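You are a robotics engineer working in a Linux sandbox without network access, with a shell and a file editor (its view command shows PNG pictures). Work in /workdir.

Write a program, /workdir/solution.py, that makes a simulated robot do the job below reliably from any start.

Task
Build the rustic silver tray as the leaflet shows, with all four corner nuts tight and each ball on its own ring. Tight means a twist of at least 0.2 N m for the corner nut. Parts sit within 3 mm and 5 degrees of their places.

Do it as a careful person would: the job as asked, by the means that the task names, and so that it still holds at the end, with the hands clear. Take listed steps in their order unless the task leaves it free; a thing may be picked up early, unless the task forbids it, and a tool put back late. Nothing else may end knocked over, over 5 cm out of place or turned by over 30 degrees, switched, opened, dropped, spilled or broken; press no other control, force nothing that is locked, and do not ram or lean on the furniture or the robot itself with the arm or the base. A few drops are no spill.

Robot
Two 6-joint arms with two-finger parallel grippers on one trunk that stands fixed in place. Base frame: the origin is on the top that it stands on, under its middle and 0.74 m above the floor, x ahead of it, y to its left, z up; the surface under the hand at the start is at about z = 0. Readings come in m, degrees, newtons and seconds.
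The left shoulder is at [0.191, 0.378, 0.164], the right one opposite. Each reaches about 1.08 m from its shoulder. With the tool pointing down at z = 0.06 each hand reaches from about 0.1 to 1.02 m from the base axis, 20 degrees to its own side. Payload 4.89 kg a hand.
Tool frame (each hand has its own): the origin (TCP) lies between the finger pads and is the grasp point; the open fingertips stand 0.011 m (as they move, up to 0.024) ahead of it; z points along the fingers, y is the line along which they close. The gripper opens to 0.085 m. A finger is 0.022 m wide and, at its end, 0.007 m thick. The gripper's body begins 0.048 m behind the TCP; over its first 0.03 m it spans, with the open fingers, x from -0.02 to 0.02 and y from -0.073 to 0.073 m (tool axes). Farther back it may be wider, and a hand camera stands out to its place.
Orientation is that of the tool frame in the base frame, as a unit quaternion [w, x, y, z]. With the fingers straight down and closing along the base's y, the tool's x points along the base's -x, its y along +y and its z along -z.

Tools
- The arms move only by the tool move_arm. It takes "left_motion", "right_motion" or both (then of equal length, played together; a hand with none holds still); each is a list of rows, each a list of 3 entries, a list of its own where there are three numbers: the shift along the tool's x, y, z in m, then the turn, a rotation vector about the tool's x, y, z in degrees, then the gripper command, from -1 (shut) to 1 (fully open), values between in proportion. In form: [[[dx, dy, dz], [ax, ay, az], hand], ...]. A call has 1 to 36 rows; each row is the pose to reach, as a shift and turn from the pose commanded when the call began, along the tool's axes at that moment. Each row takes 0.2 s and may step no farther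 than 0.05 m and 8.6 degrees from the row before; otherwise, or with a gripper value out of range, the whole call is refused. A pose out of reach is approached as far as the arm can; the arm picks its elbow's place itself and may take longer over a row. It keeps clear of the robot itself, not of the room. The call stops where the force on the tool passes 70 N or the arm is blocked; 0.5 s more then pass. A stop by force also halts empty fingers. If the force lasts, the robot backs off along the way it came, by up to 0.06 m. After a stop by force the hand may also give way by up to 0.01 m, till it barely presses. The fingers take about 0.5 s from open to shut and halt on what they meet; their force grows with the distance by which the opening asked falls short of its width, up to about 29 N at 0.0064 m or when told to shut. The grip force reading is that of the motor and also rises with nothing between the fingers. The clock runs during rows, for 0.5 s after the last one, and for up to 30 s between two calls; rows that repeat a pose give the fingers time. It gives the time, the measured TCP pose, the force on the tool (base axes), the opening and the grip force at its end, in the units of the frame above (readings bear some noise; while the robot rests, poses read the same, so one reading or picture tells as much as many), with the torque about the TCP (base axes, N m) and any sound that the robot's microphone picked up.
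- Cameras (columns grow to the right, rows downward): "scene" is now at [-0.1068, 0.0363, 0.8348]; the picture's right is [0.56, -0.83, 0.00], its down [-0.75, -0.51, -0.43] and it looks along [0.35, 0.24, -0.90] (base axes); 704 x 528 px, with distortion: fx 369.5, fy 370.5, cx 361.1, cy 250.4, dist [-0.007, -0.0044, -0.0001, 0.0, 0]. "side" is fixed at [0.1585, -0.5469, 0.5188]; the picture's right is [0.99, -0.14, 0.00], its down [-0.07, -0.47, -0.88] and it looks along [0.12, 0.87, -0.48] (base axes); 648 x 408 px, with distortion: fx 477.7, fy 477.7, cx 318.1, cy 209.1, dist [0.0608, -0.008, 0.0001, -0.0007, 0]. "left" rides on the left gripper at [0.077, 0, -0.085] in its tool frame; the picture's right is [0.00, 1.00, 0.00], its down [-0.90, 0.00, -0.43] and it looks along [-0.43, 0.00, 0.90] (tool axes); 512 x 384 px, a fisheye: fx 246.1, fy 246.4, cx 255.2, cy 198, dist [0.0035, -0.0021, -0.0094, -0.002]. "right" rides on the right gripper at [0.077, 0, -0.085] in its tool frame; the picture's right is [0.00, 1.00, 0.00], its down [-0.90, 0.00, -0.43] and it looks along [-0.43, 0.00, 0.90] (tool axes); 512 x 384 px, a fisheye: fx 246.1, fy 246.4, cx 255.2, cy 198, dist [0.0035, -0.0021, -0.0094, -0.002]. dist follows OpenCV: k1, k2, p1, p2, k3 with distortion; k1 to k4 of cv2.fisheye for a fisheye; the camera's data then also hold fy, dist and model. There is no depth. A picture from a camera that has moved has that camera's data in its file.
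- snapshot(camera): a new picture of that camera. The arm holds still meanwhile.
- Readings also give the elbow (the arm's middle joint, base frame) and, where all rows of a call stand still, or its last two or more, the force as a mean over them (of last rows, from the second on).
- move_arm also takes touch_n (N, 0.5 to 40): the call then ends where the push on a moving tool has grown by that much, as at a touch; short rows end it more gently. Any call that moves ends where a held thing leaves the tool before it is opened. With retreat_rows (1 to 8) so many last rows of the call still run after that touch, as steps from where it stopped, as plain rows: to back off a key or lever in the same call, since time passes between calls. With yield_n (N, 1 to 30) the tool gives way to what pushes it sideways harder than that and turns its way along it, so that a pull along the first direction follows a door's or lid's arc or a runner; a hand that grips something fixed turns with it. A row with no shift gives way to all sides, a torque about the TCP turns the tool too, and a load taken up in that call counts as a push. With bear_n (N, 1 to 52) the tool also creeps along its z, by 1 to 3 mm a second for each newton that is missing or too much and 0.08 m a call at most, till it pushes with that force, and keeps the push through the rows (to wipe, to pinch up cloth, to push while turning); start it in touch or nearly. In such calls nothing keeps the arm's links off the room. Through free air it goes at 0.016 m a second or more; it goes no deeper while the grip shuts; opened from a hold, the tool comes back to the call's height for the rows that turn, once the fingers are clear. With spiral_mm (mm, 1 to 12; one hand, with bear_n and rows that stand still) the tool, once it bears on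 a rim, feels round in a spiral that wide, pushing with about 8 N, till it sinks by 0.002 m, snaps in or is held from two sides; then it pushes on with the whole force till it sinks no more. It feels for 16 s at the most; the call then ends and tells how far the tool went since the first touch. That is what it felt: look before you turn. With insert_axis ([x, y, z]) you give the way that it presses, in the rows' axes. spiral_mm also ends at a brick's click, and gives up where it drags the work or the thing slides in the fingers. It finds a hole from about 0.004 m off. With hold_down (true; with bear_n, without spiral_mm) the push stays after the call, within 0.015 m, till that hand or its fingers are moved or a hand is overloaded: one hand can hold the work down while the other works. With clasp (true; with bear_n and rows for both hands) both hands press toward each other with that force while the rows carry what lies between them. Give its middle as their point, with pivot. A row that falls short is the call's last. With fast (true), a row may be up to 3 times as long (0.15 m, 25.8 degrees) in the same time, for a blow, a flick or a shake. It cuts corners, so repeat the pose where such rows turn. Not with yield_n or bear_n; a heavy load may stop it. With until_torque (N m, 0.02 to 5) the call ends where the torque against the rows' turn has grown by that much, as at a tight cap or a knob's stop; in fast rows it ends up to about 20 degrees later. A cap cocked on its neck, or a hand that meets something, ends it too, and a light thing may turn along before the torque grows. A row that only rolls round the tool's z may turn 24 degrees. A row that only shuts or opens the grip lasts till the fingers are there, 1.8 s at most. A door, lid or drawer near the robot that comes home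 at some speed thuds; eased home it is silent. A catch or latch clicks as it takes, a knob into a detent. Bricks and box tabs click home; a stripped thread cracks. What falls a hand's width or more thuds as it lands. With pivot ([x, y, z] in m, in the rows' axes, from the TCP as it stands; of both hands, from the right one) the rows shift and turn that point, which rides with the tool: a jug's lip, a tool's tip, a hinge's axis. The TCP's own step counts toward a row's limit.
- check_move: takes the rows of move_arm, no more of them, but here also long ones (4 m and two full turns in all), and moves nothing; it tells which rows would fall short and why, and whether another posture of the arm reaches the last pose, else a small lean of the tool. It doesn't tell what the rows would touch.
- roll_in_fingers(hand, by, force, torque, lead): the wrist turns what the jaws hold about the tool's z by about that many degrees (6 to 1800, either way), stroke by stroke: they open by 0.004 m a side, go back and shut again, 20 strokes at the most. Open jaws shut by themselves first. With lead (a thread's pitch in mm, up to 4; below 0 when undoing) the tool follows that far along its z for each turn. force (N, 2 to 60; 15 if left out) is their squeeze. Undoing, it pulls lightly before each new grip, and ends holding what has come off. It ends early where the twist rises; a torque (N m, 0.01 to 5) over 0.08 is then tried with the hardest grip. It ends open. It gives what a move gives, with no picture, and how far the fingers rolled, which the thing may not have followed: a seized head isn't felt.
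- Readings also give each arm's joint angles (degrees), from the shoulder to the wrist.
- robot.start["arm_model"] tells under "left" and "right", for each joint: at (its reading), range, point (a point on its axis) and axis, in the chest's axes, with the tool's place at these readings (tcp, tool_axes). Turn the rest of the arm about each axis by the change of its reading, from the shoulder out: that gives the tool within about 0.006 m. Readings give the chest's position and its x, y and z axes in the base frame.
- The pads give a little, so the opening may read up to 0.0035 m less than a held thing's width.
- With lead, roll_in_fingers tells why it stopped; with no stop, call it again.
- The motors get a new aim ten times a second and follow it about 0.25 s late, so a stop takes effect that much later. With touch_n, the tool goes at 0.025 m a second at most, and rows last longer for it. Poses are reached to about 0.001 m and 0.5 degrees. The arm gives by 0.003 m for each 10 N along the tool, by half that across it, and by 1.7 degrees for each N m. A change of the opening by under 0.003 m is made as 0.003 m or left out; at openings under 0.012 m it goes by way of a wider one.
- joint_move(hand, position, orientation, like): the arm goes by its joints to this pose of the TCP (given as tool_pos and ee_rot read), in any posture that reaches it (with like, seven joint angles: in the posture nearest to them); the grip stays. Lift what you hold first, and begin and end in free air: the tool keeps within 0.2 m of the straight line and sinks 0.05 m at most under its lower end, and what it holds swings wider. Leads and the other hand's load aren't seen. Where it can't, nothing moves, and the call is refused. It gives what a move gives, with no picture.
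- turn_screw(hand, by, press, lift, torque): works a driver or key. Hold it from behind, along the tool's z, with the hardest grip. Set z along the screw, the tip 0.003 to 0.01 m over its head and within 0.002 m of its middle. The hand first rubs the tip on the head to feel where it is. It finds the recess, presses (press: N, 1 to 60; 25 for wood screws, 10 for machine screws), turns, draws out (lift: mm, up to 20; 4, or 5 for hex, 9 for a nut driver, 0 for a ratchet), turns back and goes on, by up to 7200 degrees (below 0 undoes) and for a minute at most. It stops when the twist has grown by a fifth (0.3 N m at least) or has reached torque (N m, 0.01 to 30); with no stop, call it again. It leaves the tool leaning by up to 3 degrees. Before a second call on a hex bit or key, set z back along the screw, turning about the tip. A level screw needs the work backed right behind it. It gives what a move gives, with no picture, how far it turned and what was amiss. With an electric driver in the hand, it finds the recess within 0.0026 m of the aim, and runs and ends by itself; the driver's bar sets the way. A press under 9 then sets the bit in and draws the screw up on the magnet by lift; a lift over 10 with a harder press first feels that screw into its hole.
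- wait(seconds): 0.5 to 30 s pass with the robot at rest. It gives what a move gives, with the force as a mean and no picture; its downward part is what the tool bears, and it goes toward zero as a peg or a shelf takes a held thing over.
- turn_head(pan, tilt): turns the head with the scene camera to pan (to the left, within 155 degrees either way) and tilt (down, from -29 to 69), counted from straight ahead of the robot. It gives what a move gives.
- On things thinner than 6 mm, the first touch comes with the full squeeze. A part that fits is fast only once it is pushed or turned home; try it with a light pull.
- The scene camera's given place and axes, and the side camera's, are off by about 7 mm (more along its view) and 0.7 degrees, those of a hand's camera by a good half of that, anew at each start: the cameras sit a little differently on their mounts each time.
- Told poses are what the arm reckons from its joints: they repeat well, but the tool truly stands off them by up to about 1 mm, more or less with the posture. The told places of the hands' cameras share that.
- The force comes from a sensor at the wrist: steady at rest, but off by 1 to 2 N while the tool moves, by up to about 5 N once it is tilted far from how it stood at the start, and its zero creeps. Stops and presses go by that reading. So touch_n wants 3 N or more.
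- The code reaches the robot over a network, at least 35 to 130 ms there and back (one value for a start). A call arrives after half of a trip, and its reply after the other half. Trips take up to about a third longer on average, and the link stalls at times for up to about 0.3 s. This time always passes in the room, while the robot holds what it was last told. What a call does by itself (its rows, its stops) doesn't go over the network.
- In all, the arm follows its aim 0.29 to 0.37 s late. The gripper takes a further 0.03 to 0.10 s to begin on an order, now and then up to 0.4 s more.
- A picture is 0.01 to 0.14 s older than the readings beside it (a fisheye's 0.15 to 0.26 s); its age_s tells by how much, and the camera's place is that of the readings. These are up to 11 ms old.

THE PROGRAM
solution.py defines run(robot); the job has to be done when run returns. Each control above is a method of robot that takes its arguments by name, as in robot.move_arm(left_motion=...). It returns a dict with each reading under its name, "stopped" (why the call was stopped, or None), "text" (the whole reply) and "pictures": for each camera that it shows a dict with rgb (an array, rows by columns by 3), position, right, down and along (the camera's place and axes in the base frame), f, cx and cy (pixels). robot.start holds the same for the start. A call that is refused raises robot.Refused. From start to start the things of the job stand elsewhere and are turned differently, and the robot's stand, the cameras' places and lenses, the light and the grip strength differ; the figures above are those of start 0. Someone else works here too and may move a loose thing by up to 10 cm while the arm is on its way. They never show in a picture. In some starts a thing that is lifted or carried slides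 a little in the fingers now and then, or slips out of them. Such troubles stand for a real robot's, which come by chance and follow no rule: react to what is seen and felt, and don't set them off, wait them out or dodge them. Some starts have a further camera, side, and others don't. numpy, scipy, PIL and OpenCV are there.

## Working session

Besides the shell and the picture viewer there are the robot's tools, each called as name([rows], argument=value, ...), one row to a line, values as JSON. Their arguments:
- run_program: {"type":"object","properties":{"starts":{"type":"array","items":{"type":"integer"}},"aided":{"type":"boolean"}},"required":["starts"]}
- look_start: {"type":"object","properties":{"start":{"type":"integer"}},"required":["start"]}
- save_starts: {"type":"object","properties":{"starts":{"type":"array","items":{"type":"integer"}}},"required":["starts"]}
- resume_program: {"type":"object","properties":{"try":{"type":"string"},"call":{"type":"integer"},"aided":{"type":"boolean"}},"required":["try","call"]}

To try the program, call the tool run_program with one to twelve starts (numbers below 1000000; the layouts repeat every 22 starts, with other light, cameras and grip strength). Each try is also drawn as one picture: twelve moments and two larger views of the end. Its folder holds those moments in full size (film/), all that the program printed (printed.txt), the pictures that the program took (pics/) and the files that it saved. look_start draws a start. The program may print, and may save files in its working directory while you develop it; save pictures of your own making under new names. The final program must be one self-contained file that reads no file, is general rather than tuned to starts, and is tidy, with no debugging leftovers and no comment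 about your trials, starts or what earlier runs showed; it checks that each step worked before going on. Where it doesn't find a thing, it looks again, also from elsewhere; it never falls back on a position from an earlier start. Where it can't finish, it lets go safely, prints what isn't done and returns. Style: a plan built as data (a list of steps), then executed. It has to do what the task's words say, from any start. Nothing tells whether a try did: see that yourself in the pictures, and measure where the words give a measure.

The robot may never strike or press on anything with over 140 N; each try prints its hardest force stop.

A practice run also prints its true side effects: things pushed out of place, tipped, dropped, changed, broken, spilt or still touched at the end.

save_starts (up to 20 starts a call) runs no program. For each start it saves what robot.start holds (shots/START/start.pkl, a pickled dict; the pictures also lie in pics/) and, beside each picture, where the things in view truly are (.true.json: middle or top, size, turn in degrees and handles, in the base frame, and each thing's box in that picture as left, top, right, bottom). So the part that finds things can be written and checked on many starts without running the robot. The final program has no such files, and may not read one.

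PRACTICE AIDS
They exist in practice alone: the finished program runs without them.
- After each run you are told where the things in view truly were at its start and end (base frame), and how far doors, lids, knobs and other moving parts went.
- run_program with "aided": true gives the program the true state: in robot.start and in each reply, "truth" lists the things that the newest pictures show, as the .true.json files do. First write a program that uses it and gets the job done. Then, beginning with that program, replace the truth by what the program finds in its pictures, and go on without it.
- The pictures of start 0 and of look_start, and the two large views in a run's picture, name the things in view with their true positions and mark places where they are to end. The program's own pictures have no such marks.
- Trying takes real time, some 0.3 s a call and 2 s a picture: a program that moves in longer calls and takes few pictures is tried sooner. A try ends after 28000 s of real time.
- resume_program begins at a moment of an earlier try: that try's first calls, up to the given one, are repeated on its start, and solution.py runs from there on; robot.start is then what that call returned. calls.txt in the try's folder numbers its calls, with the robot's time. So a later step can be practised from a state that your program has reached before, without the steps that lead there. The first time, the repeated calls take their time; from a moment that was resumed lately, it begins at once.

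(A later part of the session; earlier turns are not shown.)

```bash
cd /workdir && cat src/1_parts.py src/2_vision.py
```

```text
"""Builds the rustic silver tray: slats, handles, cap nuts, rings and balls, in the leaflet's order.

Everything is found by fitting the parts' outlines to the pictures of the hand cameras.
Lengths are in metres, angles in degrees, and poses are 4 x 4 matrices in the base frame.
"""
import copy
import functools
import itertools
from dataclasses import dataclass, replace

import cv2
import numpy as np
from scipy import fft, ndimage
from scipy.spatial.transform import Rotation


# ---------------------------------------------------------------- poses

def shift(x=0.0, y=0.0, z=0.0):
    pose = np.eye(4)
    pose[:3, 3] = x, y, z
    return pose


def turn(x=0.0, y=0.0, z=0.0):
    """The pose turned by this rotation vector."""
    pose = np.eye(4)
    pose[:3, :3] = Rotation.from_rotvec([x, y, z], degrees=True).as_matrix()
    return pose


def twist(values):
    return shift(*values[:3]) @ turn(*values[3:])


def untwist(pose):
    return np.r_[pose[:3, 3], Rotation.from_matrix(pose[:3, :3]).as_rotvec(degrees=True)]


def apply(pose, points):
    return np.asarray(points) @ pose[:3, :3].T + pose[:3, 3]


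def unit(vectors):
    return vectors / (np.linalg.norm(vectors, axis=-1, keepdims=True) + 1e-12)


def wrap(angle):
    return (angle + 180) % 360 - 180


def yaw_of(pose):
    return np.degrees(np.arctan2(-pose[0, 1], pose[1, 1]))


def tilt_of(pose):
    return np.degrees(np.arccos(min(1.0, abs(pose[2, 2]))))


def level(pose, z=0.0):
    """The pose laid level at this height."""
    return shift(*pose[:2, 3], z) @ turn(z=yaw_of(pose))


def apart(pose, other):
    """The level distance between two poses."""
    return np.linalg.norm(pose[:2, 3] - other[:2, 3])


inverse = np.linalg.inv


# ---------------------------------------------------------------- the parts of the kit

@dataclass(frozen=True)
class Kind:
    """A sort of part. Its frame lies in the middle of its underside, x along its length.

    A part that has toppled is a kind of its own, which names the upright one and the angle by which it tipped.
    """
    name: str
    shape: str
    length: float
    width: float
    height: float
    colour: str
    upright: 'Kind' = None
    tip: float = 0.0


FLOOR = Kind('floor', 'floor', 0.28, 0.18, 0.012, 'pale')
TRAY = Kind('tray', 'tray', 0.28, 0.18, 0.012, 'pale')
PEG = Kind('peg', 'peg', 0.026, 0.026, 0.004, 'brown')
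LONG_SLAT = Kind('long slat', 'slat', 0.28, 0.022, 0.012, 'pale')
SHORT_SLAT = Kind('short slat', 'slat', 0.18, 0.022, 0.012, 'brown')
HANDLE = Kind('handle', 'slat', 0.18, 0.022, 0.012, 'brown')
NUT = Kind('cap nut', 'nut', 0.026, 0.026, 0.024, 'silver')
RING = Kind('ring', 'ring', 0.038, 0.038, 0.015, 'black')
WHITE_BALL = Kind('white ball', 'ball', 0.046, 0.046, 0.046, 'pale')
LARGE_BALL = Kind('large silver ball', 'ball', 0.056, 0.056, 0.056, 'silver')
SMALL_BALL = Kind('small silver ball', 'ball', 0.040, 0.040, 0.040, 'silver')
GOLD_BALL = Kind('gold ball', 'ball', 0.043, 0.043, 0.043, 'gold')

TOPPLED = [Kind(f'toppled {kind.name}', 'toppled', *size, kind.colour, kind, tip) for kind, tip, size in [
    (LONG_SLAT, 90, (0.28, 0.012, 0.022)), (SHORT_SLAT, 90, (0.18, 0.012, 0.022)), (HANDLE, 90, (0.18, 0.012, 0.022)),
    (RING, 90, (0.038, 0.015, 0.038)),
    (NUT, 90, (0.024, 0.026, 0.026)), (NUT, 121, (0.027, 0.026, 0.028)), (NUT, 180, (0.026, 0.026, 0.024))]]
# A cap nut in a tight spot, which is fetched out whichever way it lies.
STRAY_NUT = replace(NUT, name='stray cap nut', upright=NUT)

POSTS = [(0.125, 0.075), (-0.125, 0.075), (-0.125, -0.075), (0.125, -0.075)]
PEGS = [(-0.082, 0.012), (-0.027, -0.021), (0.027, 0.021), (0.082, -0.012)]
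POST_TOP, POST_SHOULDER, POST_RADIUS = 0.071, 0.06, 0.004
HOLE_INSET, HOLE_RADIUS, RING_BORE = 0.015, 0.0048, 0.0144
BAR_HALF, BAR_HEIGHT, BAR_RADIUS = 0.04, 0.039, 0.005
NUT_PROFILE, NUT_BORE = [(0.0103, 0.0), (0.0133, 0.0023), (0.0133, 0.0146), (0.0088, 0.0215), (0.0052, 0.024)], 0.0044
MAT_TOP = 0.008

# Bounds on log brightness, log red/green and log green/blue, each relative to the bench's wood.
COLOURS = {
    'pale': ([-0.25, -0.26, -0.45], [1.0, -0.05, -0.10]),
    'silver': ([-0.35, -0.30, -0.50], [1.0, -0.04, -0.10]),
    'brown': ([-1.3, 0.02, -0.22], [-0.1, 0.30, 0.12]),
    'black': ([-2.5, -0.35, -0.50], [-0.2, -0.03, -0.10]),
    'gold': ([-0.6, -0.12, 0.20], [0.8, 0.25, 1.5]),
    'bench': ([-0.7, -0.06, -0.12], [0.5, 0.06, 0.12]),
}
# The mix of red, green and blue in which a colour exceeds what usually lies round it.
EXCESS = {'pale': (-0.5, 0, 1), 'silver': (-0.5, 0, 1), 'brown': (1, 0, -1.5), 'gold': (1, 0, -1.5),
          'black': (-1, -1, -1), 'any': (0, 0, 0)}


@dataclass(eq=False)
class Thing:
    """A part at a pose. Its marks are things fixed to it, posed in its frame, by which it is seen."""
    kind: Kind
    pose: np.ndarray
    score: float = 0.0
    marks: tuple = ()

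    def moved(self, change):
        return replace(self, pose=change @ self.pose)


def circle(radius, z, centre=(0.0, 0.0), count=32):
    """Points and tangents of a level circle, clockwise from above."""
    angles = np.linspace(0, 2 * np.pi, count, endpoint=False)
    outward = np.c_[np.cos(angles), np.sin(angles), np.zeros(count)]
    return outward * radius + [*centre, z], np.cross(outward, [0, 0, 1.0])


def box(low, high):
    return np.array(list(itertools.product(*zip(low, high))), float)


BAR_CORNERS = box([-BAR_HALF - BAR_RADIUS, -BAR_RADIUS, HANDLE.height],
                  [BAR_HALF + BAR_RADIUS, BAR_RADIUS, BAR_HEIGHT + BAR_RADIUS])


def lathe(profile):
    return np.vstack([circle(radius, z, count=48)[0] for radius, z in profile])


def holes(kind):
    return [(side * (kind.length / 2 - HOLE_INSET), 0.0) for side in (1, -1)]


def part_of(kind):
    return kind.upright or kind


def ways_to_lie(kind):
    return [kind] + [other for other in TOPPLED if other.upright is kind]


@functools.lru_cache
def tipped(kind, angle):
    """The pose of a part that is tipped by this angle and touches the level z = 0 under its middle."""
    pose = (turn(y=angle) if kind is NUT else turn(x=angle)) @ shift(z=-kind.height / 2)
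    return shift(z=-apply(pose, corners(kind))[:, 2].min()) @ pose


def stance(kind):
    """The pose of the part itself in the frame of a kind, which differs once it has toppled."""
    return tipped(part_of(kind), kind.tip)


def has_bar(kind):
    return part_of(kind) is HANDLE


def is_round(kind):
    return kind.length == kind.width


def bar_axis(kind):
    return apply(stance(kind), np.linspace([-0.028, 0, BAR_HEIGHT], [0.028, 0, BAR_HEIGHT], 10))


def corners(kind):
    """Points whose convex hull is the body of a part, without a handle's bar or the floor's posts."""
    radius = kind.width / 2
    if kind.upright:
        return apply(stance(kind), corners(kind.upright))
    if kind.shape == 'ball':
        angles = np.linspace(0, np.pi, 9)
        return lathe(zip(radius * np.sin(angles), radius * (1 - np.cos(angles))))
    if kind.shape == 'nut':
        return lathe(NUT_PROFILE)
    if kind.shape in ('ring', 'peg'):
        return lathe([(radius, 0), (radius, kind.height)])
    return box([-kind.length / 2, -radius, 0], [kind.length / 2, radius, kind.height])


def hulls(thing):
    """The corners of the convex bodies that a thing is made of, in the base frame; of the tray, only the posts."""
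    if thing.kind is TRAY:
        return [apply(thing.pose @ shift(*post), lathe([(POST_RADIUS, 0), (POST_RADIUS, POST_TOP)])) for post in POSTS]
    bar = [apply(thing.pose @ stance(thing.kind), BAR_CORNERS)] if has_bar(thing.kind) else []
    return [apply(thing.pose, corners(thing.kind))] + bar


@functools.lru_cache
def nut_facets():
    """The outward normals of a cap nut's facets, its underside first, and their distances from its origin."""
    profile = np.array([(0, 0), *NUT_PROFILE, (0, NUT.height)])
    planes = [(*turn(z=angle)[:2, 0] * rise, -run, rise * radius - run * z)
              for (radius, z), (run, rise) in zip(profile, unit(np.diff(profile, axis=0)))
              for angle in range(0, 360, 30 if rise else 360)]
    return np.float32(planes)[:, :3], np.float32(planes)[:, 3]


def render_nut(pose, eye, points):
    """Looks from the eye through these points at a cap nut, which is a dull mirror.

    Returns where the nut is met, how much of the bright room it mirrors there, and its normals; its bore is blank.
    """
    normals, distances = nut_facets()
    eye = apply(inverse(pose), eye).astype(np.float32)
    rays = unit(apply(inverse(pose), points) - eye).astype(np.float32)
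    slants = rays @ normals.T + 1e-12
    depths = (distances - normals @ eye) / slants
    entries = np.where(slants < 0, depths, -9)
    facet, depth = entries.argmax(axis=-1), entries.max(axis=-1)
    met = depth < np.where(slants > 0, depths, 9).min(axis=-1)
    bore = (facet == 0) & (np.linalg.norm((eye + rays * depth[..., None])[..., :2], axis=-1) < NUT_BORE)
    normals = normals[facet] * (met & ~bore)[..., None]
    upward = (rays - 2 * (rays * normals).sum(axis=-1, keepdims=True) * normals) @ pose[2, :3]
    return met, (met & ~bore) * np.clip((upward + 0.85) / 0.9, 0, 1), normals


def silhouette(points, eye, count):
    """Evenly spread points and tangents on the outline of a convex body, as seen from the eye."""
    along = unit(points.mean(axis=0) - eye)
    across = unit(np.cross(along, np.eye(3)[np.argmin(abs(along))]))
    rays = points - eye
    flat = np.c_[rays @ across, rays @ np.cross(along, across)] / np.maximum(rays @ along, 1e-3)[:, None]
    loop = points[cv2.convexHull(flat.astype(np.float32), returnPoints=False).ravel()]
    sides = np.roll(loop, -1, axis=0) - loop
    ends = np.cumsum(np.linalg.norm(sides, axis=1))
    places = (np.arange(count) + 0.5) * ends[-1] / count
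    index = np.searchsorted(ends, places)
    tangents = unit(sides[index])
    return loop[index] + sides[index] - tangents * (ends[index] - places)[:, None], tangents


def join(curves):
    return tuple(np.vstack(column) for column in zip(*curves))


def edge(curve, colour, keep=slice(None)):
    """A curve, or a piece of it, with the colour that is expected on its inner side."""
    points, tangents = curve[0][keep], curve[1][keep]
    return points, tangents, np.tile(EXCESS[colour], (len(points), 1))


def walls_shown(curve, eye):
    """For each point of a level rim: how wide the wall under it looks, per height of wall."""
    return (np.cross([0, 0, 1.0], curve[1]) * (eye - curve[0])).sum(axis=1) / eye[2]


def outline(kind, eye):
    """The edges that a part shows to an eye in its own frame, in groups."""
    radius, top = kind.width / 2, kind.height
    if kind.shape == 'tray':
        return []
    if kind.shape == 'ball':
        sight = eye - [0, 0, radius]
        share = radius / max(np.linalg.norm(sight), 1.1 * radius)
        facing = Rotation.align_vectors([sight], [[0, 0, 1]])[0]
        points, tangents = circle(radius * np.sqrt(1 - share ** 2), radius * share, count=48)
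        return [edge((facing.apply(points) + [0, 0, radius], facing.apply(tangents)), 'any')]
    rim = silhouette(corners(kind), eye, max(40, round(kind.length * 500)))
    if kind.shape == 'nut':
        return [join([edge(rim, kind.colour), edge(circle(*NUT_PROFILE[-2]), kind.colour)])]
    if kind.shape == 'ring':
        outer, foot = circle(radius, top), circle(RING_BORE, 0.0)
        wall = walls_shown(outer, eye)
        lower = rim[0][:, 2] < top - 1e-6
        return [join([edge(circle(RING_BORE, top), 'black'), edge(outer, 'pale', wall > 0.12),
                      edge(outer, 'black', wall < 0.12), edge(rim, 'black', lower), edge(foot, 'pale', wall < -0.2)])]
    if kind.shape == 'floor':
        return [edge(rim, kind.colour, rim[0][:, 2] > top - 1e-6)]
    if kind.length < 0.1:
        return [edge(rim, kind.colour)]
    face = silhouette(box([-kind.length / 2, -radius, top], [kind.length / 2, radius, top]), eye, len(rim[0]))
    walled = walls_shown(face, eye) > 0.15
    if kind.upright:
        ends, foot = abs(face[1][:, 0]) < 0.7, (rim[0][:, 2] < 1e-4) & (abs(rim[1][:, 0]) > 0.7)
        groups = [join([edge(face, kind.colour, ~walled & ~ends), edge(face, 'pale', walled & ~ends), edge(rim, 'any', foot)]),
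                  edge(face, 'any', ends)]
    else:
        groups = [join([edge(face, kind.colour, ~walled), edge(face, 'pale', walled)]),
                  join(edge(circle(HOLE_RADIUS, top, hole, 24), 'black') for hole in holes(kind))]
    if has_bar(kind):
        axis = bar_axis(kind)
        aside = unit(np.cross(eye - axis[0], [1.0, 0, 0])) * BAR_RADIUS
        groups.append(join(edge((axis + side * aside, np.tile([side, 0.0, 0], (10, 1))), 'silver') for side in (1, -1)))
    return groups


def edges_of(thing, eye):
    """The outline of a thing together with that of its marks, less their holes, in its own frame."""
    marks = [(mark.pose, *curve) for mark in thing.marks for curve in outline(mark.kind, apply(inverse(mark.pose), eye))[::2]]
    return outline(thing.kind, eye) + [(apply(pose, points), tangents @ pose[:3, :3].T, excess)
                                       for pose, points, tangents, excess in marks]


def patches(kind):
    """Groups of points at which a part shows a colour, each with that colour."""
    top = kind.height
    if kind.shape in ('floor', 'tray'):
        return [(circle(0.052, top)[0], kind.colour)]
    if kind.length > 0.1:
        half = np.linspace([0.05 if kind is HANDLE else 0.0, 0, top], [kind.length / 2 - 0.024, 0, top], 12)
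        return [(half, kind.colour), (half * [-1, 1, 1], kind.colour)] + [(bar_axis(kind), 'silver')] * has_bar(kind)
    if kind.shape == 'ring':
        return [(circle((kind.width / 2 + RING_BORE) / 2, top)[0], kind.colour)]
    z = 0.5 * top if kind.shape == 'ball' else 0.9 * top
    return [(lathe([(share * kind.width, z) for share in (0.09, 0.18, 0.27)]), kind.colour)]


# ---------------------------------------------------------------- the gripper's shape

def finger_reach(gap):
    """How far the fingertips stand ahead of the TCP at this opening."""
    return np.sqrt(0.05715 ** 2 - (gap / 2 - 0.005) ** 2) - 0.0321


def gripper_boxes(gap):
    """Boxes in the tool frame that cover the pads, the fingers, the knuckles and the palm."""
    tip, inner = finger_reach(gap), gap / 2
    halves = [([-0.011, inner, tip - 0.014], [0.011, inner + 0.007, tip]),
              ([-0.011, inner, tip - 0.04], [0.011, inner + 0.0125, tip - 0.014]),
              ([-0.016, inner, -0.048], [0.016, inner + 0.031, tip - 0.04]),
              ([-0.02, 0.0, -0.09], [0.02, 0.052 + inner / 2, -0.048])]
    return [box(low, high) * [1, side, 1] for low, high in halves for side in (1, -1)]


# ---------------------------------------------------------------- seeing

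def sample(image, pixels):
    """The image's values at these (column, row) places."""
    places = pixels.reshape(len(pixels), -1, 2).astype(np.float32)
    values = cv2.remap(image, places, None, cv2.INTER_LINEAR)
< truncated lines 366-460 >
            shares.append(np.mean((strength * np.exp(-(offsets / 1.8) ** 2))[shown]) if shown.mean() > 0.3 else np.nan)
        return np.array(shares)

    def tones_at(self, points):
        pixels = self.project(points)
        return sample(self.tones, pixels)[self.shows(pixels)]

    def has_colours(self, thing):
        for points, colour in patches(thing.kind):
            tones = self.tones_at(apply(thing.pose, points))
            if len(tones) < 3 or not is_colour(np.median(tones, axis=0), colour):
                return False
        return True

    def rate(self, thing):
        """How surely the picture shows the whole thing at its pose, from 0 to 1."""
        shown = self.shows(self.project(apply(thing.pose, join(self.outline(thing))[0]))).mean()
        return self.has_colours(thing) * match(thing, [self]) * min(1.0, shown / 0.75)

    def stands_out(self, thing):
        """Whether a thing's surroundings are other than pale, as those of a print on the leaflet are."""
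        around = self.tones_at(apply(thing.pose, circle(thing.kind.length / 2 + 0.008, thing.kind.height / 2)[0]))
        return len(around) > 8 and is_colour(around, 'pale').mean() < 0.3


def match(thing, views):
    """How well the thing's edges are found where the views show them, from 0 to 1."""
    groups = np.transpose([view.shares(thing) for view in views])
    shares = [np.nanmean(group) for group in groups if not np.isnan(group).all()]
    if len(shares) < (1 if thing.kind.length < 0.1 else 2):
        return 0.0
    return np.median(shares) if thing.kind is TRAY else (np.mean(shares) + min(shares)) / 2


def fit(thing, views, spread, windows=(6, 4, 2, 2), mount_spread=(0,) * 6):
    """Returns the thing moved till its outline lies on the edges in the views.

    The spread tells how far its pose may be off, along and about its own axes.
    With a mount_spread, the mount of the one camera that took the views is corrected as well.
    """
    start, first_mount = thing.pose, views[0].mount.copy()
    scale = np.r_[spread, mount_spread]
    values, free = np.zeros(12), np.flatnonzero(scale)
    for window in windows:
        found = []
        for view in views:
            curve = join(view.outline(thing))
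            pixels, normals, _, strength, shown = view.edges(thing.pose, curve, window)
            found.append((curve[0], pixels, normals, strength * shown))

        def misses(trial):
            pose, remount = start @ twist(trial[:6] * scale[:6]), (trial - values)[6:] * scale[6:]
            seen = [view.project(apply(pose, edges[0]), view.told @ twist(view.mount + remount))
                    for view, edges in zip(views, found)]
            return np.concatenate([((place - edges[1]) * edges[2]).sum(axis=1) for place, edges in zip(seen, found)])

        miss = misses(values)
        slopes = np.stack([(misses(values + 1e-3 * np.eye(12)[k]) - miss) / 1e-3 for k in free], axis=1)
        trust, step = np.concatenate([edges[3] for edges in found]), np.zeros(len(free))
        for width in window * np.array([1.0, 0.5, 0.3, 0.2, 0.2]):
            weights = trust / (1 + ((miss + slopes @ step) / width) ** 2) / (0.6 * window) ** 2
            step = -np.linalg.solve(slopes.T * weights @ slopes + np.eye(len(free)),
                                    slopes.T @ (weights * miss) + values[free])
        values[free] += step
        views[0].mount[:] = first_mount + values[6:] * scale[6:]
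        thing = replace(thing, pose=start @ twist(values[:6] * scale[:6]))
    return replace(thing, score=match(thing, views))


def best_fit(thing, changes, views, *settings):
    """The best of the fits that begin at these changes of the thing's pose; the first is favoured."""
    fits = [fit(replace(thing, pose=thing.pose @ change), views, *settings) for change in changes]
    return max(fits, key=lambda found: found.score + 0.03 * (found is fits[0]))


def refit(thing, views, spread):
    """The better of a fit that keeps to the nearest edges and one that looks farther afield."""
    return max((fit(thing, views, spread, windows) for windows in ((2, 2, 2), (6, 4, 2, 2))), key=lambda found: found.score)


def moved_lengthwise(thing, views, reach):
    """A long thing, shifted along its length to where it matches best."""
    moves = (replace(thing, pose=thing.pose @ shift(x)) for x in np.arange(-reach, reach + 0.001, 0.002))
    return max(moves, key=lambda moved: match(moved, views))


def lying_spread(kind):
    """How far a first guess at a lying part's pose may be off."""
    if kind.shape in ('floor', 'tray'):
        return [0.01, 0.01, 0.001, 0, 0, 4]
    if is_round(kind):
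        return [0.01, 0.01, 0.003, 0, 0, 0]
    return [0.01, 0.01, 0.003, 0, 2, 4] if kind.length > 0.1 else [0.01, 0.01, 0.003, 0, 0, 10]


def distinct_yaws(kind):
    """The turns about the upright under which a part has to be looked for."""
    if is_round(kind):
        return np.zeros(1)
    widest = 180 if kind.upright is HANDLE else 90
    return np.arange(-widest, widest, 2 if kind.length > 0.1 else 10)


def level_grid(middle, across):
    """The points of a square, level grid round a middle."""
    return np.stack(np.broadcast_arrays(across[:, None], across, 0.0), axis=-1) + middle


def edge_field(image, blur, faint):
    """The edges in an image as complex numbers: twice their direction, and a size that nears 1 unless they are faint."""
    image = cv2.GaussianBlur(np.float32(image), (0, 0), blur)
    down, right = (cv2.Sobel(image, cv2.CV_32F, *order) / 8 for order in ((0, 1), (1, 0)))
    field = ((down + 1j * right) ** 2).sum(axis=2).astype(np.complex64)
    return field / (abs(field) + faint ** 2)


def guesses(view, thing, radius):
    """Level poses within the radius of the thing's, where edges run as its own do seen from above."""
    kind = thing.kind
    cell = 0.002 if kind.length > 0.1 else 0.001
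    size = fft.next_fast_len(int((2 * radius + kind.length + 0.02) / cell))
    points, tangents, _ = join(edges_of(thing, np.array([0, 0, 9.0])))
    across = (np.arange(size) - size // 2) * cell
    z = thing.pose[2, 3]
    ground = level_grid(thing.pose[:3, 3] + [0, 0, np.median(points[:, 2])], across)
    pixels = view.project(ground)
    field = edge_field(sample(view.tones, pixels) * [1, 2.5, 2.5], 0.001 / cell, 15 * cell) * view.shows(pixels)
    blur = np.exp(-2 * (np.pi * 0.001 * fft.fftfreq(size, cell)) ** 2).astype(np.float32)
    spectrum = fft.fft2(field) * blur[:, None] * blur
    best, yaws = np.zeros((size, size), np.float32), np.zeros((size, size))
    for yaw in yaw_of(thing.pose) + distinct_yaws(kind):
        cells = np.round(apply(turn(z=yaw), points)[:, :2] / cell).astype(int) % size
        runs = apply(turn(z=yaw), tangents)
        stencil = np.zeros((size, size), np.complex64)
        np.add.at(stencil, tuple(cells.T), -(runs[:, 0] + 1j * runs[:, 1]) ** 2 / len(points))
        match = fft.ifft2(spectrum * fft.fft2(stencil).conj()).real
        yaws[match > best] = yaw
        best = np.maximum(best, match)
    best *= np.hypot(across[:, None], across) < radius
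    peaks = np.argwhere((best > 0.15) & (best == cv2.dilate(best, np.ones((9, 9), np.uint8))))
    peaks = sorted(map(tuple, peaks), key=lambda peak: -best[peak])[:40]
    return [shift(*ground[peak][:2], z) @ turn(z=yaws[peak]) for peak in peaks]


def overlap(thing, other):
    """Whether two things claim the same spot."""
    for first, second in ((thing, other), (other, thing)):
        x, y, z = apply(inverse(first.pose), second.pose[:3, 3])
        along = abs(first.pose[:3, 0] @ second.pose[:3, 0]) > 0.97 or min(first.kind.length, second.kind.length) < 0.1
        if along and abs(x) < first.kind.length / 2 and abs(y) < max(0.011, first.kind.width / 2) and abs(z) < 0.035:
            return True
    return False


def distinct(things):
    """The things, best first, less those that only explain a better one's spot."""
    kept = []
    for thing in sorted(things, key=lambda thing: -thing.score - 0.3 * (has_bar(thing.kind) or thing.kind.shape == 'ball')):
        if not any(overlap(thing, other) for other in kept):
            kept.append(thing)
    return kept


def sure(thing, allowance=0.0):
    """Whether a thing matches well enough; less will do where it is expected anyway."""
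    least = {NUT: 0.36, RING: 0.5, TRAY: 0.45}.get(part_of(thing.kind), 0.55)
    return thing.score > max(least - allowance, 0.36)


def likely(view, kind, middle, radius, count):
    """The likeliest few guesses at a kind that have its colours."""
    things = (Thing(kind, pose) for pose in guesses(view, Thing(kind, middle), radius))
    return list(itertools.islice(filter(view.has_colours, things), count))


def detect(view, thing, radius):
    """All that the view shows of the thing's kind within the radius of its pose."""
    found = []
    for pose in guesses(view, thing, radius):
        guess = replace(thing, pose=pose)
        if view.has_colours(guess):
            guess = fit(guess, [view], lying_spread(thing.kind))
            found.append(replace(guess, score=view.rate(guess)))
    return distinct(filter(sure, found))


def on_bench(view, kinds, middle, radius):
    """The parts of these kinds that a view shows standing on the bench near a spot."""
    return [thing for kind in kinds for thing in detect(view, Thing(kind, shift(*middle, MAT_TOP)), radius)]


def nut_likeness(view, middle, poses):
    """How like a cap nut the view is, for each pose and each shift by whole millimetres.

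    The likeness is made of the shading of the whole spot, the gleam within the nut, and the edges of its facets.
    Returns these likenesses, and how much of the nut the view would show at each shift.
    """
    reach, size = 9, 45
    ground = level_grid(middle, np.arange(-reach - size // 2, reach + size // 2 + 1) * 0.001)
    pixels, eye, core = view.project(ground), view.camera()[:3, 3], ground[reach:-reach, reach:-reach]
    inside = np.linalg.norm(np.cross(core - middle, unit(middle - eye)), axis=-1) < 0.018
    tones = sample(view.tones, pixels) * np.float32([1, 1.5, 1.5])
    shown, tones, edges = (np.lib.stride_tricks.sliding_window_view(image, (size, size), (0, 1))[..., inside]
                           for image in (view.shows(pixels)[..., None], tones, edge_field(tones, 0.7, 0.03)))
    tones = (tones - (tones * shown).sum(axis=-1, keepdims=True) / (shown.sum(axis=-1, keepdims=True) + 1)) * shown
    edges = edges * shown[:, :, 0]
    renders = [render_nut(pose, eye, core) for pose in poses]
    shades = np.array([cv2.GaussianBlur(np.float32(np.dstack(render[:2])), (0, 0), 0.8)[inside] for render in renders])
    facets = unit(np.array([edge_field(render[2], 0.7, 0.1)[inside] for render in renders]))
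    basis = np.linalg.qr(shades - shades.mean(axis=1, keepdims=True))[0]
    explained = (np.tensordot(np.float32(tones), basis, (3, 1)) ** 2).sum(axis=(2, 4))
    shading = explained / ((tones ** 2).sum(axis=(2, 3))[..., None] + 0.04 ** 2 * inside.sum())
    bodies, light = np.float32(shades[..., 0] > 0.5), np.float32(tones[:, :, 0])
    areas = bodies.sum(axis=1)
    gleams = unit((shades[..., 1] - (shades[..., 1] * bodies).sum(axis=1, keepdims=True) / areas[:, None]) * bodies)
    gleam = light @ gleams.T / np.sqrt(light ** 2 @ bodies.T - (light @ bodies.T) ** 2 / areas + 0.05 ** 2 * areas)
    return (shading + gleam + 3 * (unit(edges) @ facets.conj().T).real) / 5, shown.mean(axis=-1)


def measure_nut(point, views, expected=None):
    """The cap nut near a point, lying as the views bear out best; in doubt it stands upright, or as expected."""
    found = []
    for z in (0.0, MAT_TOP, FLOOR.height):
        nuts = [Thing(kind, shift(*point, z) @ turn(z=yaw))
                for kind in ways_to_lie(NUT) for yaw in range(0, 30 if is_round(kind) else 360, 12)]
        poses = [nut.pose @ stance(nut.kind) for nut in nuts]
        maps = [nut_likeness(view, np.r_[point, z + 0.013], poses) for view in views]
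        scores = sum(likeness * shown for likeness, shown in maps) / np.maximum(sum(shown for _, shown in maps), 0.8 + 0.1 * len(views))
        scores += [0.03 * (nut.kind is NUT) + 0.03 * (nut.kind is expected) for nut in nuts]
        *cell, index = np.unravel_index(scores.argmax(), scores.shape)
        spot = shift(*(point + 0.001 * (np.array(cell) - len(scores) // 2)), z)
        kind = nuts[index].kind
        found.append(Thing(kind, spot if is_round(kind) else spot @ turn(z=yaw_of(nuts[index].pose)), scores.max()))
    return max(found, key=lambda nut: nut.score)


def detect_nuts(views, middle, radius):
    """All the cap nuts that the views show near a spot, however they lie."""
    points = []
    for view in views:
        for guess in likely(view, NUT, shift(*middle, MAT_TOP), radius, 8):
            if all(np.linalg.norm(guess.pose[:2, 3] - point) > 0.006 for point in points):
                points.append(guess.pose[:2, 3])
    nuts = (measure_nut(point, views) for point in points)
    return distinct(nut for nut in nuts if sure(nut) and any(view.has_colours(nut) for view in views))


def measure(thing, views):
    """The thing fitted to views from several sides, in all the ways in which it can lie askew."""
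    kind = thing.kind
    if part_of(kind) is NUT:
        nut = measure_nut(thing.pose[:2, 3], views, kind)
        if kind is STRAY_NUT:
            return Thing(kind, shift(*nut.pose[:3, 3]) @ turn(z=yaw_of(thing.pose)), nut.score)
        return replace(refit(nut, views, [0.002, 0.002, 0.003, 0, 0, 0]), score=nut.score) if nut.kind is NUT else nut
    if kind.length < 0.1:
        return refit(thing, views, [0.005, 0.005, 0.005, 0, 0, 0 if is_round(kind) else 10])
    middle, spread = shift(z=kind.height / 2), [0.005, 0.005, 0.005, 10, 6, 3]
    rolls = [middle @ turn(x=roll) @ inverse(middle) for roll in (0, -22, 22)]
    return max(best_fit(thing, rolls, views, spread), fit(thing, views, spread, (2, 2, 2)), key=lambda found: found.score)


def detect_anywhere(views, kind, middle, radius):
    """All that several views show of a kind near a spot, on the bench or propped up by other things."""
    long, found = kind.length > 0.1, []
    spread = [0.01, 0.01, 0.015, 0, 8 * long, 0 if is_round(kind) else 5]
    pitches = [turn(y=pitch) for pitch in ((0, -12, 12) if long else (0,))]
    for index, z in itertools.product(range(len(views)), (MAT_TOP, 0.03, 0.055)):
        for guess in likely(views[index], kind, shift(*middle, z), radius, 4):
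            guess = best_fit(guess, pitches, [views[index], views[index - 1]], spread, (12, 8, 4, 2))
            if long:
                guess = moved_lengthwise(guess, [views[index]], 0.03)
            if guess.score > 0.25 and not any(overlap(guess, other) and other.score > guess.score for other in found):
                guess = measure(guess, views)
                found.append(replace(guess, score=np.mean(sorted(view.rate(guess) for view in views)[1:])))
    return distinct(filter(sure, found))
```

```bash
cd /workdir && sed -n 1,110p src/2_vision.py
```

```text
# ---------------------------------------------------------------- seeing

def sample(image, pixels):
    """The image's values at these (column, row) places."""
    places = pixels.reshape(len(pixels), -1, 2).astype(np.float32)
    values = cv2.remap(image, places, None, cv2.INTER_LINEAR)
    return values.reshape(pixels.shape[:-1] + image.shape[2:])


def colour_size(change):
    """The size of changes in red, green and blue; hue counts for more than brightness."""
    light = change.mean(axis=-1, keepdims=True)
    return np.linalg.norm(light + 2.5 * (change - light), axis=-1) / np.sqrt(3)


def is_colour(tones, colour):
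    low, high = COLOURS[colour]
    return ((tones > low) & (tones < high)).all(axis=-1)


class View:
    """One picture of a hand camera. The mount is that camera's correction, shared by its views."""

    def __init__(self, picture, tool, gap, mount):
        self.lens, self.tool, self.mount = picture, tool, mount
        axes = np.array([picture['right'], picture['down'], picture['along']], float).T
        self.told = shift(*picture['position'])
        self.told[:3, :3] = Rotation.from_matrix(axes).as_matrix()
        rgb = picture['rgb'].astype(np.float32) + 4
        rows, columns = np.indices(rgb.shape[:2])
        lit = np.hypot(columns - picture['cx'], rows - picture['cy']) < 1.05 * picture['f']
        self.clear = cv2.erode(lit.astype(np.uint8), np.ones((5, 5), np.uint8), borderValue=0)
        for points in gripper_boxes(gap):
            self.hide(apply(tool, points))
        logs = np.log(cv2.GaussianBlur(rgb, (0, 0), 0.8))
        seen = logs[self.clear > 0]
        warmth = seen[:, 0] - seen[:, 2]
        wooden = (warmth > np.percentile(warmth, 92) - 0.15) & (seen[:, 1] > np.percentile(seen[:, 1], 35))
        wood = np.median(seen[wooden] if wooden.any() else seen, axis=0)
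        self.image = rgb / np.exp(wood)
        red, green, blue = np.moveaxis(logs - wood, 2, 0)
        self.tones = np.dstack([(red + green + blue) / 3, red - green, green - blue])

    def camera(self):
        return self.told @ twist(self.mount)

    def project(self, points, camera=None):
        x, y, z = np.moveaxis(apply(inverse(self.camera() if camera is None else camera), points), -1, 0)
        aside = np.hypot(x, y) + 1e-12
        angle = np.minimum(np.arctan2(aside, z), 1.4)
        scale = angle * np.polyval([*self.lens['dist'][::-1], 1], angle ** 2) / aside
        return np.stack([self.lens['f'] * x * scale + self.lens['cx'], self.lens['fy'] * y * scale + self.lens['cy']], -1)

    def hide(self, points):
        """Marks the convex body with these corners as standing in the way."""
        rim = self.project(silhouette(points, self.camera()[:3, 3], 120)[0])
        polygon = [np.round(rim).astype(np.int32)]
        cv2.fillPoly(self.clear, polygon, 0)
        cv2.polylines(self.clear, polygon, True, 0, 7)

    def without(self, things, above=0.0):
        """This view, with the places of these things left out, as far as they stand above a height."""
        view = copy.copy(self)
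        view.clear = self.clear.copy()
        for hull in (hull for thing in things for hull in hulls(thing)):
            if hull[:, 2].max() > above + 0.002:
                view.hide(np.maximum(hull, [-9, -9, above]))
        return view

    def shows(self, pixels):
        return sample(self.clear, pixels) > 0

    def edges(self, pose, curve, window):
        """Looks across each point of a posed curve for the likeliest edge within so many pixels."""
        points, tangents, excess = curve
        pixels = self.project(apply(pose, points))
        along = unit(self.project(apply(pose, points + tangents * 1e-4)) - pixels)
        inward = along[:, ::-1] * [-1, 1]
        steps = np.arange(-window - 1, window + 1.01, 0.25)
        line = pixels[:, None] + steps[:, None] * inward[:, None]
        before, middle, after = (sample(self.image, line + k * along[:, None]) for k in (-1, 0, 1))
        profile, steps = (before + middle + after) / 3, steps[4:-4]
        change = profile[:, 8:] - profile[:, :-8]
        slope, drift = colour_size(change), colour_size((after - before)[:, 4:-4])
        belief = np.where((change * excess[:, None]).sum(axis=2) < 0, 0.3, 1.0) * slope ** 2 / (slope ** 2 + 3 * drift ** 2 + 1e-9)
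        best = (np.arange(len(points)), np.argmax(slope * belief * np.exp(-0.5 * (steps / window) ** 2), axis=1))
        crest = np.maximum(slope - 0.6 * slope[best][:, None], 0) * (abs(steps - steps[best[1], None]) < 1.3)
        offsets = crest @ steps / (crest.sum(axis=1) + 1e-9)
        contrast = slope[best] / (profile[:, 4:-4].mean(axis=2)[best] + 0.1)
        strength = np.clip((contrast - 0.03) / 0.09, 0, 1) * belief[best]
        return pixels + offsets[:, None] * inward, inward, offsets, strength, self.shows(pixels)

    def outline(self, thing):
        """The thing's groups of edges, in its own frame, as they face this camera."""
        return edges_of(thing, apply(inverse(thing.pose), self.camera()[:3, 3]))

    def shares(self, thing):
        """For each of the thing's groups of edges, how well it is found, from 0 to 1; nan if it is out of view."""
        shares = []
        for curve in self.outline(thing):
            offsets, strength, shown = self.edges(thing.pose, curve, 2)[2:] if len(curve[0]) else np.zeros((3, 1))
            shares.append(np.mean((strength * np.exp(-(offsets / 1.8) ** 2))[shown]) if shown.mean() > 0.3 else np.nan)
        return np.array(shares)

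    def tones_at(self, points):
        pixels = self.project(points)
        return sample(self.tones, pixels)[self.shows(pixels)]
```

```bash
cd /workdir && cat src/3_arm.py src/4_grips.py
```

```text
# ---------------------------------------------------------------- the arms

SIDES = {'left': 1, 'right': -1}
DOWN = turn(y=180)
SHOULDER_HEIGHT, UPPER_ARM, FOREARM, ARM_LENGTH = 0.164, 0.425, 0.392, 0.8165
WRIST_ASIDE, WRIST_AHEAD, HAND_LENGTH = 0.134, 0.1, 0.242
SHOULDER_SWEEP = 0.19
CAMERA_PLACE = [0.077, 0.0, -0.085]
FULL_GAP = 0.085
STILL_ROWS = 3


class Trouble(Exception):
    """A step did not go as planned; the message says how."""


class Arm:
    """One arm with its gripper and camera. The readings are shared between the two arms."""

    def __init__(self, robot, hand, readings):
        self.robot, self.hand, self.readings = robot, hand, readings
        self.side = SIDES[hand]
        self.base = np.array(robot.start['arm_model'][hand]['point'][0][:2])
        self.mount = np.zeros(6)
        self.opening = FULL_GAP
        self.held = None
        self.aim = None
        self.mishaps = []

    @property
    def tool(self):
        w, x, y, z = self.readings[self.hand + '_ee_rot']
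        pose = shift(*self.readings[self.hand + '_tool_pos'])
        pose[:3, :3] = Rotation.from_quat([x, y, z, w]).as_matrix()
        return pose

    @property
    def gap(self):
        return self.readings[self.hand + '_finger_gap']

    @property
    def torque(self):
        """The torque about the upright with which the hand is turning something clockwise."""
        return self.readings[self.hand + '_moment'][2]

    @property
    def weight(self):
        return -self.readings[self.hand + '_wrist_force'][2]

    def load(self):
        """The held part, in the base frame."""
        return self.held.moved(self.tool)

    def heading(self, point):
        """The direction of the arm's plane when the wrist stands over this point."""
        x, y = point[:2] - self.base
        return np.degrees(np.arctan2(y, x) + self.side * np.arcsin(min(1.0, WRIST_ASIDE / np.hypot(x, y))))

    def posture(self, tool):
        """For a tool pose: the heading, how far out and up from the shoulder the forearm ends, and the wrist's roll."""
        wrist = tool[:3, 3] - HAND_LENGTH * tool[:3, 2]
        heading = self.heading(wrist)
        ahead, aside = turn(z=heading)[:3, :2].T
        link = unit(np.cross(tool[:3, 2], aside))
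        end = wrist - WRIST_AHEAD * link - [*self.base, SHOULDER_HEIGHT]
        roll = np.degrees(np.arctan2(-link @ tool[:3, 1], -link @ tool[:3, 0]))
        return heading, end @ ahead, end[2], roll

    def leeway(self, tool):
        """How far a pose is from the limits of reach and roll, the own shoulder, the mast and the other arm."""
        heading, out, up, roll = self.posture(tool)
        span = np.hypot(out, up)
        rise = np.arctan2(up, out) + np.arccos(np.clip((UPPER_ARM ** 2 + span ** 2 - FOREARM ** 2) / (2 * UPPER_ARM * span), -1, 1))
        elbow = self.base + turn(z=heading)[:2, :2] @ [UPPER_ARM * np.cos(rise), -self.side * WRIST_ASIDE]
        flange, tip, camera = apply(tool, [[0, 0, -0.2], [0, 0, 0], CAMERA_PLACE])[:, :2]
        nearest = np.interp(tool[2, 3], [0.035, 0.085], [0.247, 0.226]) + 0.0005 * tilt_of(tool)
        other_base = self.base * [1, -1]
        return min(ARM_LENGTH - span,
                   up + SHOULDER_HEIGHT - 0.14,
                   (171 - abs(roll)) / 1000,
                   np.linalg.norm(flange - self.base) - nearest,
                   np.linalg.norm(elbow) - 0.072,
                   min(np.linalg.norm(tip), np.linalg.norm(flange)) - 0.1,
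                   min(np.linalg.norm(tip - other_base), np.linalg.norm(flange - other_base)) - 0.145,
                   np.linalg.norm(camera - other_base) - 0.1)

    def room(self, tool, points):
        """How far points that the tool carries stay from the mast and the shoulders, seen from above."""
        shoulder = self.base + turn(z=self.posture(tool)[0])[:2, :2] @ [0, -self.side * WRIST_ASIDE]
        columns = [(self.base, 0.11), (shoulder, 0.12), (self.base * [1, -1], SHOULDER_SWEEP + 0.02), (np.zeros(2), 0.09)]
        return min(np.linalg.norm(points[:, :2] - middle, axis=1).min() - radius for middle, radius in columns)

    def raised(self, tool, height):
        """The pose moved straight up or down to the height, or as high as the arm reaches."""
        _, out, up, _ = self.posture(tool)
        room = np.sqrt(max((ARM_LENGTH - 0.002) ** 2 - out ** 2, 0.0)) - up
        return shift(z=min(height - tool[2, 3], room)) @ tool

    def play(self, path, openings=None, **options):
        """Moves through these poses, one row each. Returns why it stopped, or None."""
        start, self.aim = self.tool, path[-1]
        openings = [self.opening] * len(path) if openings is None else openings
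        for first in range(0, len(path), 36):
            steps = [untwist(inverse(start) @ pose) for pose in path[first:first + 36]]
            rows = [[step[:3].tolist(), step[3:].tolist(), 2 * opening / FULL_GAP - 1]
                    for step, opening in zip(steps, openings[first:])]
            try:
                self.readings.update(self.robot.move_arm(**{self.hand + '_motion': rows}, **options))
            except self.robot.Refused as refusal:
                raise Trouble(f'a move of the {self.hand} arm was refused: {refusal}') from refusal
            start, self.opening = path[first + len(rows) - 1], openings[first + len(rows) - 1]
            if self.readings['stopped']:
                break
        return self.readings['stopped']

    def follow(self, path):
        """Moves through free air and comes to rest."""
        stopped = self.play(path + [path[-1]] * STILL_ROWS)
        miss = untwist(inverse(self.tool) @ path[-1])
        if stopped or np.linalg.norm(miss[:3]) > 0.02 or np.linalg.norm(miss[3:]) > 4:
            raise Trouble(f'the {self.hand} arm did not get to {path[-1][:3, 3].round(3)}: {stopped or "it fell short"}')

    def go(self, goal):
        self.follow(line(self.tool, goal))

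    def swing(self, goal, height):
        """The way from above the tool to above a goal: round the arm's base, and no farther ahead than its ends."""
        ends = [self.raised(pose, max(height, pose[2, 3])) for pose in (self.tool, goal)]
        ahead = max(ends[0][0, 3], ends[1][0, 3], self.base[0] + 0.33) - self.base[0]

        def polar(pose):
            x, y = pose[:2, 3] - self.base
            lean = untwist(inverse(turn(z=yaw_of(pose)) @ DOWN) @ pose)[3:]
            roll = self.posture(pose)[3]
            return np.r_[np.arctan2(y, x), np.hypot(x, y), max(height, pose[2, 3]),
                         roll + wrap(yaw_of(pose) - self.heading(pose[:3, 3]) - roll), lean]

        first, last = polar(ends[0]), polar(ends[1])

        def between(share):
            bearing, radius, z, roll, *lean = first + (last - first) * share
            wide = min(0.33, min(first[1], last[1]) + 0.2 * abs(last[0] - first[0]) + 0.001 * abs(last[3] - first[3]))
            radius += max(0.0, wide - radius) * min(1.0, 4 * share, 4 - 4 * share)
            radius = min(radius, ahead / max(np.cos(bearing), 1e-3))
            point = self.base + radius * np.array([np.cos(bearing), np.sin(bearing)])
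            return self.raised(shift(*point, z) @ turn(z=roll + self.heading(point)) @ DOWN @ turn(*lean), z)

        return [between(share) for share in np.linspace(0, 1, 121)]

    def travel(self, goal, height=0.2):
        """Rises, swings over to the goal, and comes down."""
        swing = self.swing(goal, height)
        self.follow(thin(line(self.tool, swing[0], 0.01) + swing + line(swing[-1], goal, 0.01), self.tool))

    def settle(self, goal, within, points=((0, 0, 0),)):
        """Brings these points of the tool closely to where the goal has them, coming in from a little above."""
        for _ in range(4):
            if np.linalg.norm((apply(self.tool, points) - apply(goal, points)) * [1, 1, 0.3], axis=1).max() < within:
                break
            detour = shift(z=0.006) @ goal
            self.follow(line(self.tool, detour) + [detour, goal])

    def lower(self, goal, touch=4.0):
        """Moves slowly to the pose, but stops at a touch. Returns whether it touched."""
        return bool(self.play(line(self.tool, goal, 0.004) + [goal], touch_n=touch))

    def bear_down(self, path):
        """Presses lightly downward while the hand moves through these poses."""
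        self.play(path, bear_n=4, insert_axis=(-self.tool[2, :3]).tolist())

    def feel_round(self):
        """Bears down while the hand goes round in shrinking circles."""
        radii = np.linspace(0.0025, 0, 24)
        self.bear_down([shift(*turn(z=60 * k)[:2, 0] * radius) @ self.tool for k, radius in enumerate(radii)])

    def set_opening(self, opening):
        self.play([self.tool] * 3, [opening] * 3)

    def park(self):
        """Turns the arm to the back, so that its shoulder leaves the bench to the other arm."""
        point = self.base + 0.48 * turn(z=150 * self.side)[:2, 0]
        goal = shift(*point, 0.3) @ turn(z=self.heading(point)) @ DOWN
        if apart(self.tool, goal) > 0.03:
            self.travel(goal, 0.3)

    def look(self):
        picture = self.robot.snapshot(camera=self.hand)['pictures'][self.hand]
        return View(picture, self.tool, self.gap, self.mount)


def line(start, goal, stride=0.04):
    """The poses of a straight move, in steps that one row may take."""
    change = untwist(inverse(start) @ goal)
    count = int(max(np.linalg.norm(change[:3]) / stride, np.linalg.norm(change[3:]) / 8)) + 1
    return [start @ twist(change * k / count) for k in range(1, count + 1)]


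def thin(path, start):
    """The fewest of a path's closely spaced poses that rows can follow."""
    kept = [start]
    for pose, following in zip(path, path[1:]):
        step = untwist(inverse(kept[-1]) @ following)
        if np.linalg.norm(step[:3]) > 0.045 or np.linalg.norm(step[3:]) > 8:
            kept += line(kept[-1], pose, 0.046)
    return kept[1:] + line(kept[-1], path[-1], 0.046)


# ---------------------------------------------------------------- choosing a grip

def blocks(thing):
    """Rounded boxes (pose, half sizes, rounding) that cover a thing."""
    kind = thing.kind
    if kind.upright:
        return blocks(Thing(kind.upright, thing.pose @ stance(kind)))
    middle = thing.pose @ shift(z=kind.height / 2)
    if is_round(kind):
        return [(middle, [0, 0, 0], kind.width / 2)]
    found = [(middle, [kind.length / 2, kind.width / 2, kind.height / 2], 0.0)]
    if kind is HANDLE:
        found.append((thing.pose @ shift(z=BAR_HEIGHT - 0.012), [BAR_HALF, 0, 0.012], BAR_RADIUS))
    if kind.shape in ('floor', 'tray'):
        found = [(thing.pose @ shift(*post), [0, 0, POST_TOP - POST_RADIUS], POST_RADIUS) for post in POSTS]
    return found


class Obstacles:
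    def __init__(self, things, extra=()):
        poses, halves, roundings = zip(*[block for thing in things for block in blocks(thing)], *extra)
        self.frames, self.halves, self.roundings = inverse(poses), np.array(halves), np.array(roundings)

    def distance(self, points):
        """The least distance of the points from the obstacles; below zero one is inside."""
        local = points @ self.frames[:, :3, :3].transpose(0, 2, 1) + self.frames[:, None, :3, 3]
        beyond = abs(local) - self.halves[:, None]
        distances = np.linalg.norm(np.maximum(beyond, 0), axis=2) + np.minimum(beyond.max(axis=2), 0)
        return (distances - self.roundings[:, None]).min()


@functools.lru_cache
def hand_points(gap):
    """Points all over the gripper, its camera and the wrist, in the tool frame."""
    solids = gripper_boxes(gap) + [box([0.06, -0.02, -0.11], [0.095, 0.02, -0.07]),
                                   box([-0.035, -0.035, -0.28], [0.035, 0.035, -0.12])]
    return np.vstack([np.vstack([solid, (solid[:4] + solid[4:]) / 2, (solid[::2] + solid[1::2]) / 2]) for solid in solids])


def is_lopsided(kind):
    return kind.upright in (NUT, HANDLE) and not is_round(kind)


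def grips(kind):
    """Ways to hold a part: (cost, the tool's pose in the part's frame)."""
    offsets = {0.28: [0.045, 0.03, 0.06, 0.0], 0.18: [0.0, -0.015, 0.015]}.get(kind.length, [0.0])
    if kind.shape == 'ball' or kind.upright is NUT:
        middle, lowest = kind.height / 2, kind.height / 2 - (0.008 if kind.upright else 0.012)
    elif kind.upright:
        middle, lowest = kind.height - 0.007, kind.height - 0.013
    else:
        middle, lowest = 0.007, 0.003 if kind is NUT else 0.001
    facings = (0, 180) if is_lopsided(kind) else (0,)
    for offset, facing, lean in itertools.product(offsets, facings, (0, 12, -12, 24, -24, 34)):
        depth = (middle - lowest - 0.011 * abs(np.sin(np.radians(lean)))) / np.cos(np.radians(lean))
        grip = shift(offset, 0, middle) @ turn(z=facing) @ turn(x=180) @ turn(y=lean) @ shift(z=depth - finger_reach(kind.width))
        yield 0.08 * abs(lean) + 15 * abs(offset - offsets[0]), grip


def spins(kind):
    """The turns about its upright axis under which a part looks the same."""
    step = 15 if is_round(kind) else 360 if is_lopsided(kind) else 180
    return [turn(z=angle) for angle in range(0, 360, step)]


def landings(kind, spot):
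    """The poses in which a part can be let go at a spot; a toppled one falls upright the last bit by itself.

    A cap nut that has rolled far over is turned back in stages, by way of the other poses in which it rests.
    """
    angles = [angle for angle in {NUT: [28, 90, 121, 180], HANDLE: [28]}.get(kind.upright, [45]) if angle <= kind.tip]
    return [spot @ spin @ tipped(part_of(kind), angle) @ inverse(stance(kind))
            for angle in angles or [0] for spin in spins(part_of(kind))]


def awkwardness(kind, goal, tool):
    """The cost of leaving a part on the bench in the goal's pose, with the tool in its pose."""
    tip = np.degrees(np.arccos(np.clip((goal @ stance(kind))[2, 2], -1, 1)))
    drop = off_the_bench(tool, opening_to_leave(kind), 0.0)[2, 3] - tool[2, 3]
    return 0.1 * tilt_of(tool) + 0.2 * max(0.0, tip - 45) + (np.inf if drop > 0.012 else 0.0)


def off_the_bench(tool, gap, top):
    """The tool's pose, lifted if need be so that the fingers clear a top of this height."""
    return shift(z=max(0.0, top + 0.001 - apply(tool, hand_points(gap))[:, 2].min())) @ tool


def strain(arm, tool, gap, obstacles):
    """The cost of coming straight down to a pose with the fingers this wide; infinite if it can't be done."""
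    leeway = min(arm.leeway(tool), arm.leeway(shift(z=max(0.03, 0.115 - tool[2, 3])) @ tool))
    room = obstacles.distance(apply(tool, hand_points(gap))) if leeway > 0 else -1.0
    if room < -0.002:
        return np.inf
    mishaps = sum(apart(tool, other) < 0.09 and abs(wrap(yaw_of(tool) - yaw_of(other))) < 45 for other in arm.mishaps)
    return 400 * max(0.0, 0.007 - room) + 10 * max(0.0, 0.03 - room) + 100 * max(0.0, 0.012 - leeway) + 1.5 * mishaps


def opening_to_take(kind):
    return kind.width + 0.01


def opening_to_leave(kind):
    return kind.width + 0.008


def holding_frame(thing):
    """The frame in which a lying part is gripped. The jaws follow half of a slat's roll and undo the rest."""
    roll = np.degrees(np.arcsin(thing.pose[2, 1]))
    middle = shift(z=thing.kind.height / 2)
    return thing.pose @ middle @ turn(x=-roll / 2) @ inverse(middle)


@dataclass
class Route:
    """How one arm takes a thing, under which spin and by which grip, and the pose in which it leaves it."""
    cost: float
    arm: Arm
    thing: Thing
    spin: np.ndarray
    grip: np.ndarray
    goal: np.ndarray

    def taking(self):
        """The tool's pose at the pick."""
        return off_the_bench(holding_frame(self.thing) @ self.spin @ self.grip, opening_to_take(self.thing.kind), 0.0)


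def best_route(arms, thing, goals, at_pick, at_goal, drawback):
    """The cheapest way for one arm to bring a thing to one of the goals, or None."""
    kind, frame, routes = thing.kind, holding_frame(thing), []
    for arm, (cost, grip) in itertools.product(arms, grips(kind)):
        if routes and cost > min(route.cost for route in routes):
            continue
        picks = [strain(arm, tool, opening_to_take(kind) + 0.004, at_pick) + 0.002 * abs(yaw_of(tool))
                 for tool in (frame @ spin @ grip for spin in spins(kind))]
        if min(picks) < np.inf:
            places = [strain(arm, goal @ grip, opening_to_leave(kind), at_goal) + drawback(arm, goal, goal @ grip)
                      for goal in goals]
            cost += min(picks) + min(places) + 2 * apart(goals[0], shift(*arm.base))
            routes.append(Route(cost, arm, thing, spins(kind)[np.argmin(picks)], grip, goals[np.argmin(places)]))
    return min((route for route in routes if route.cost < np.inf), key=lambda route: route.cost, default=None)
```

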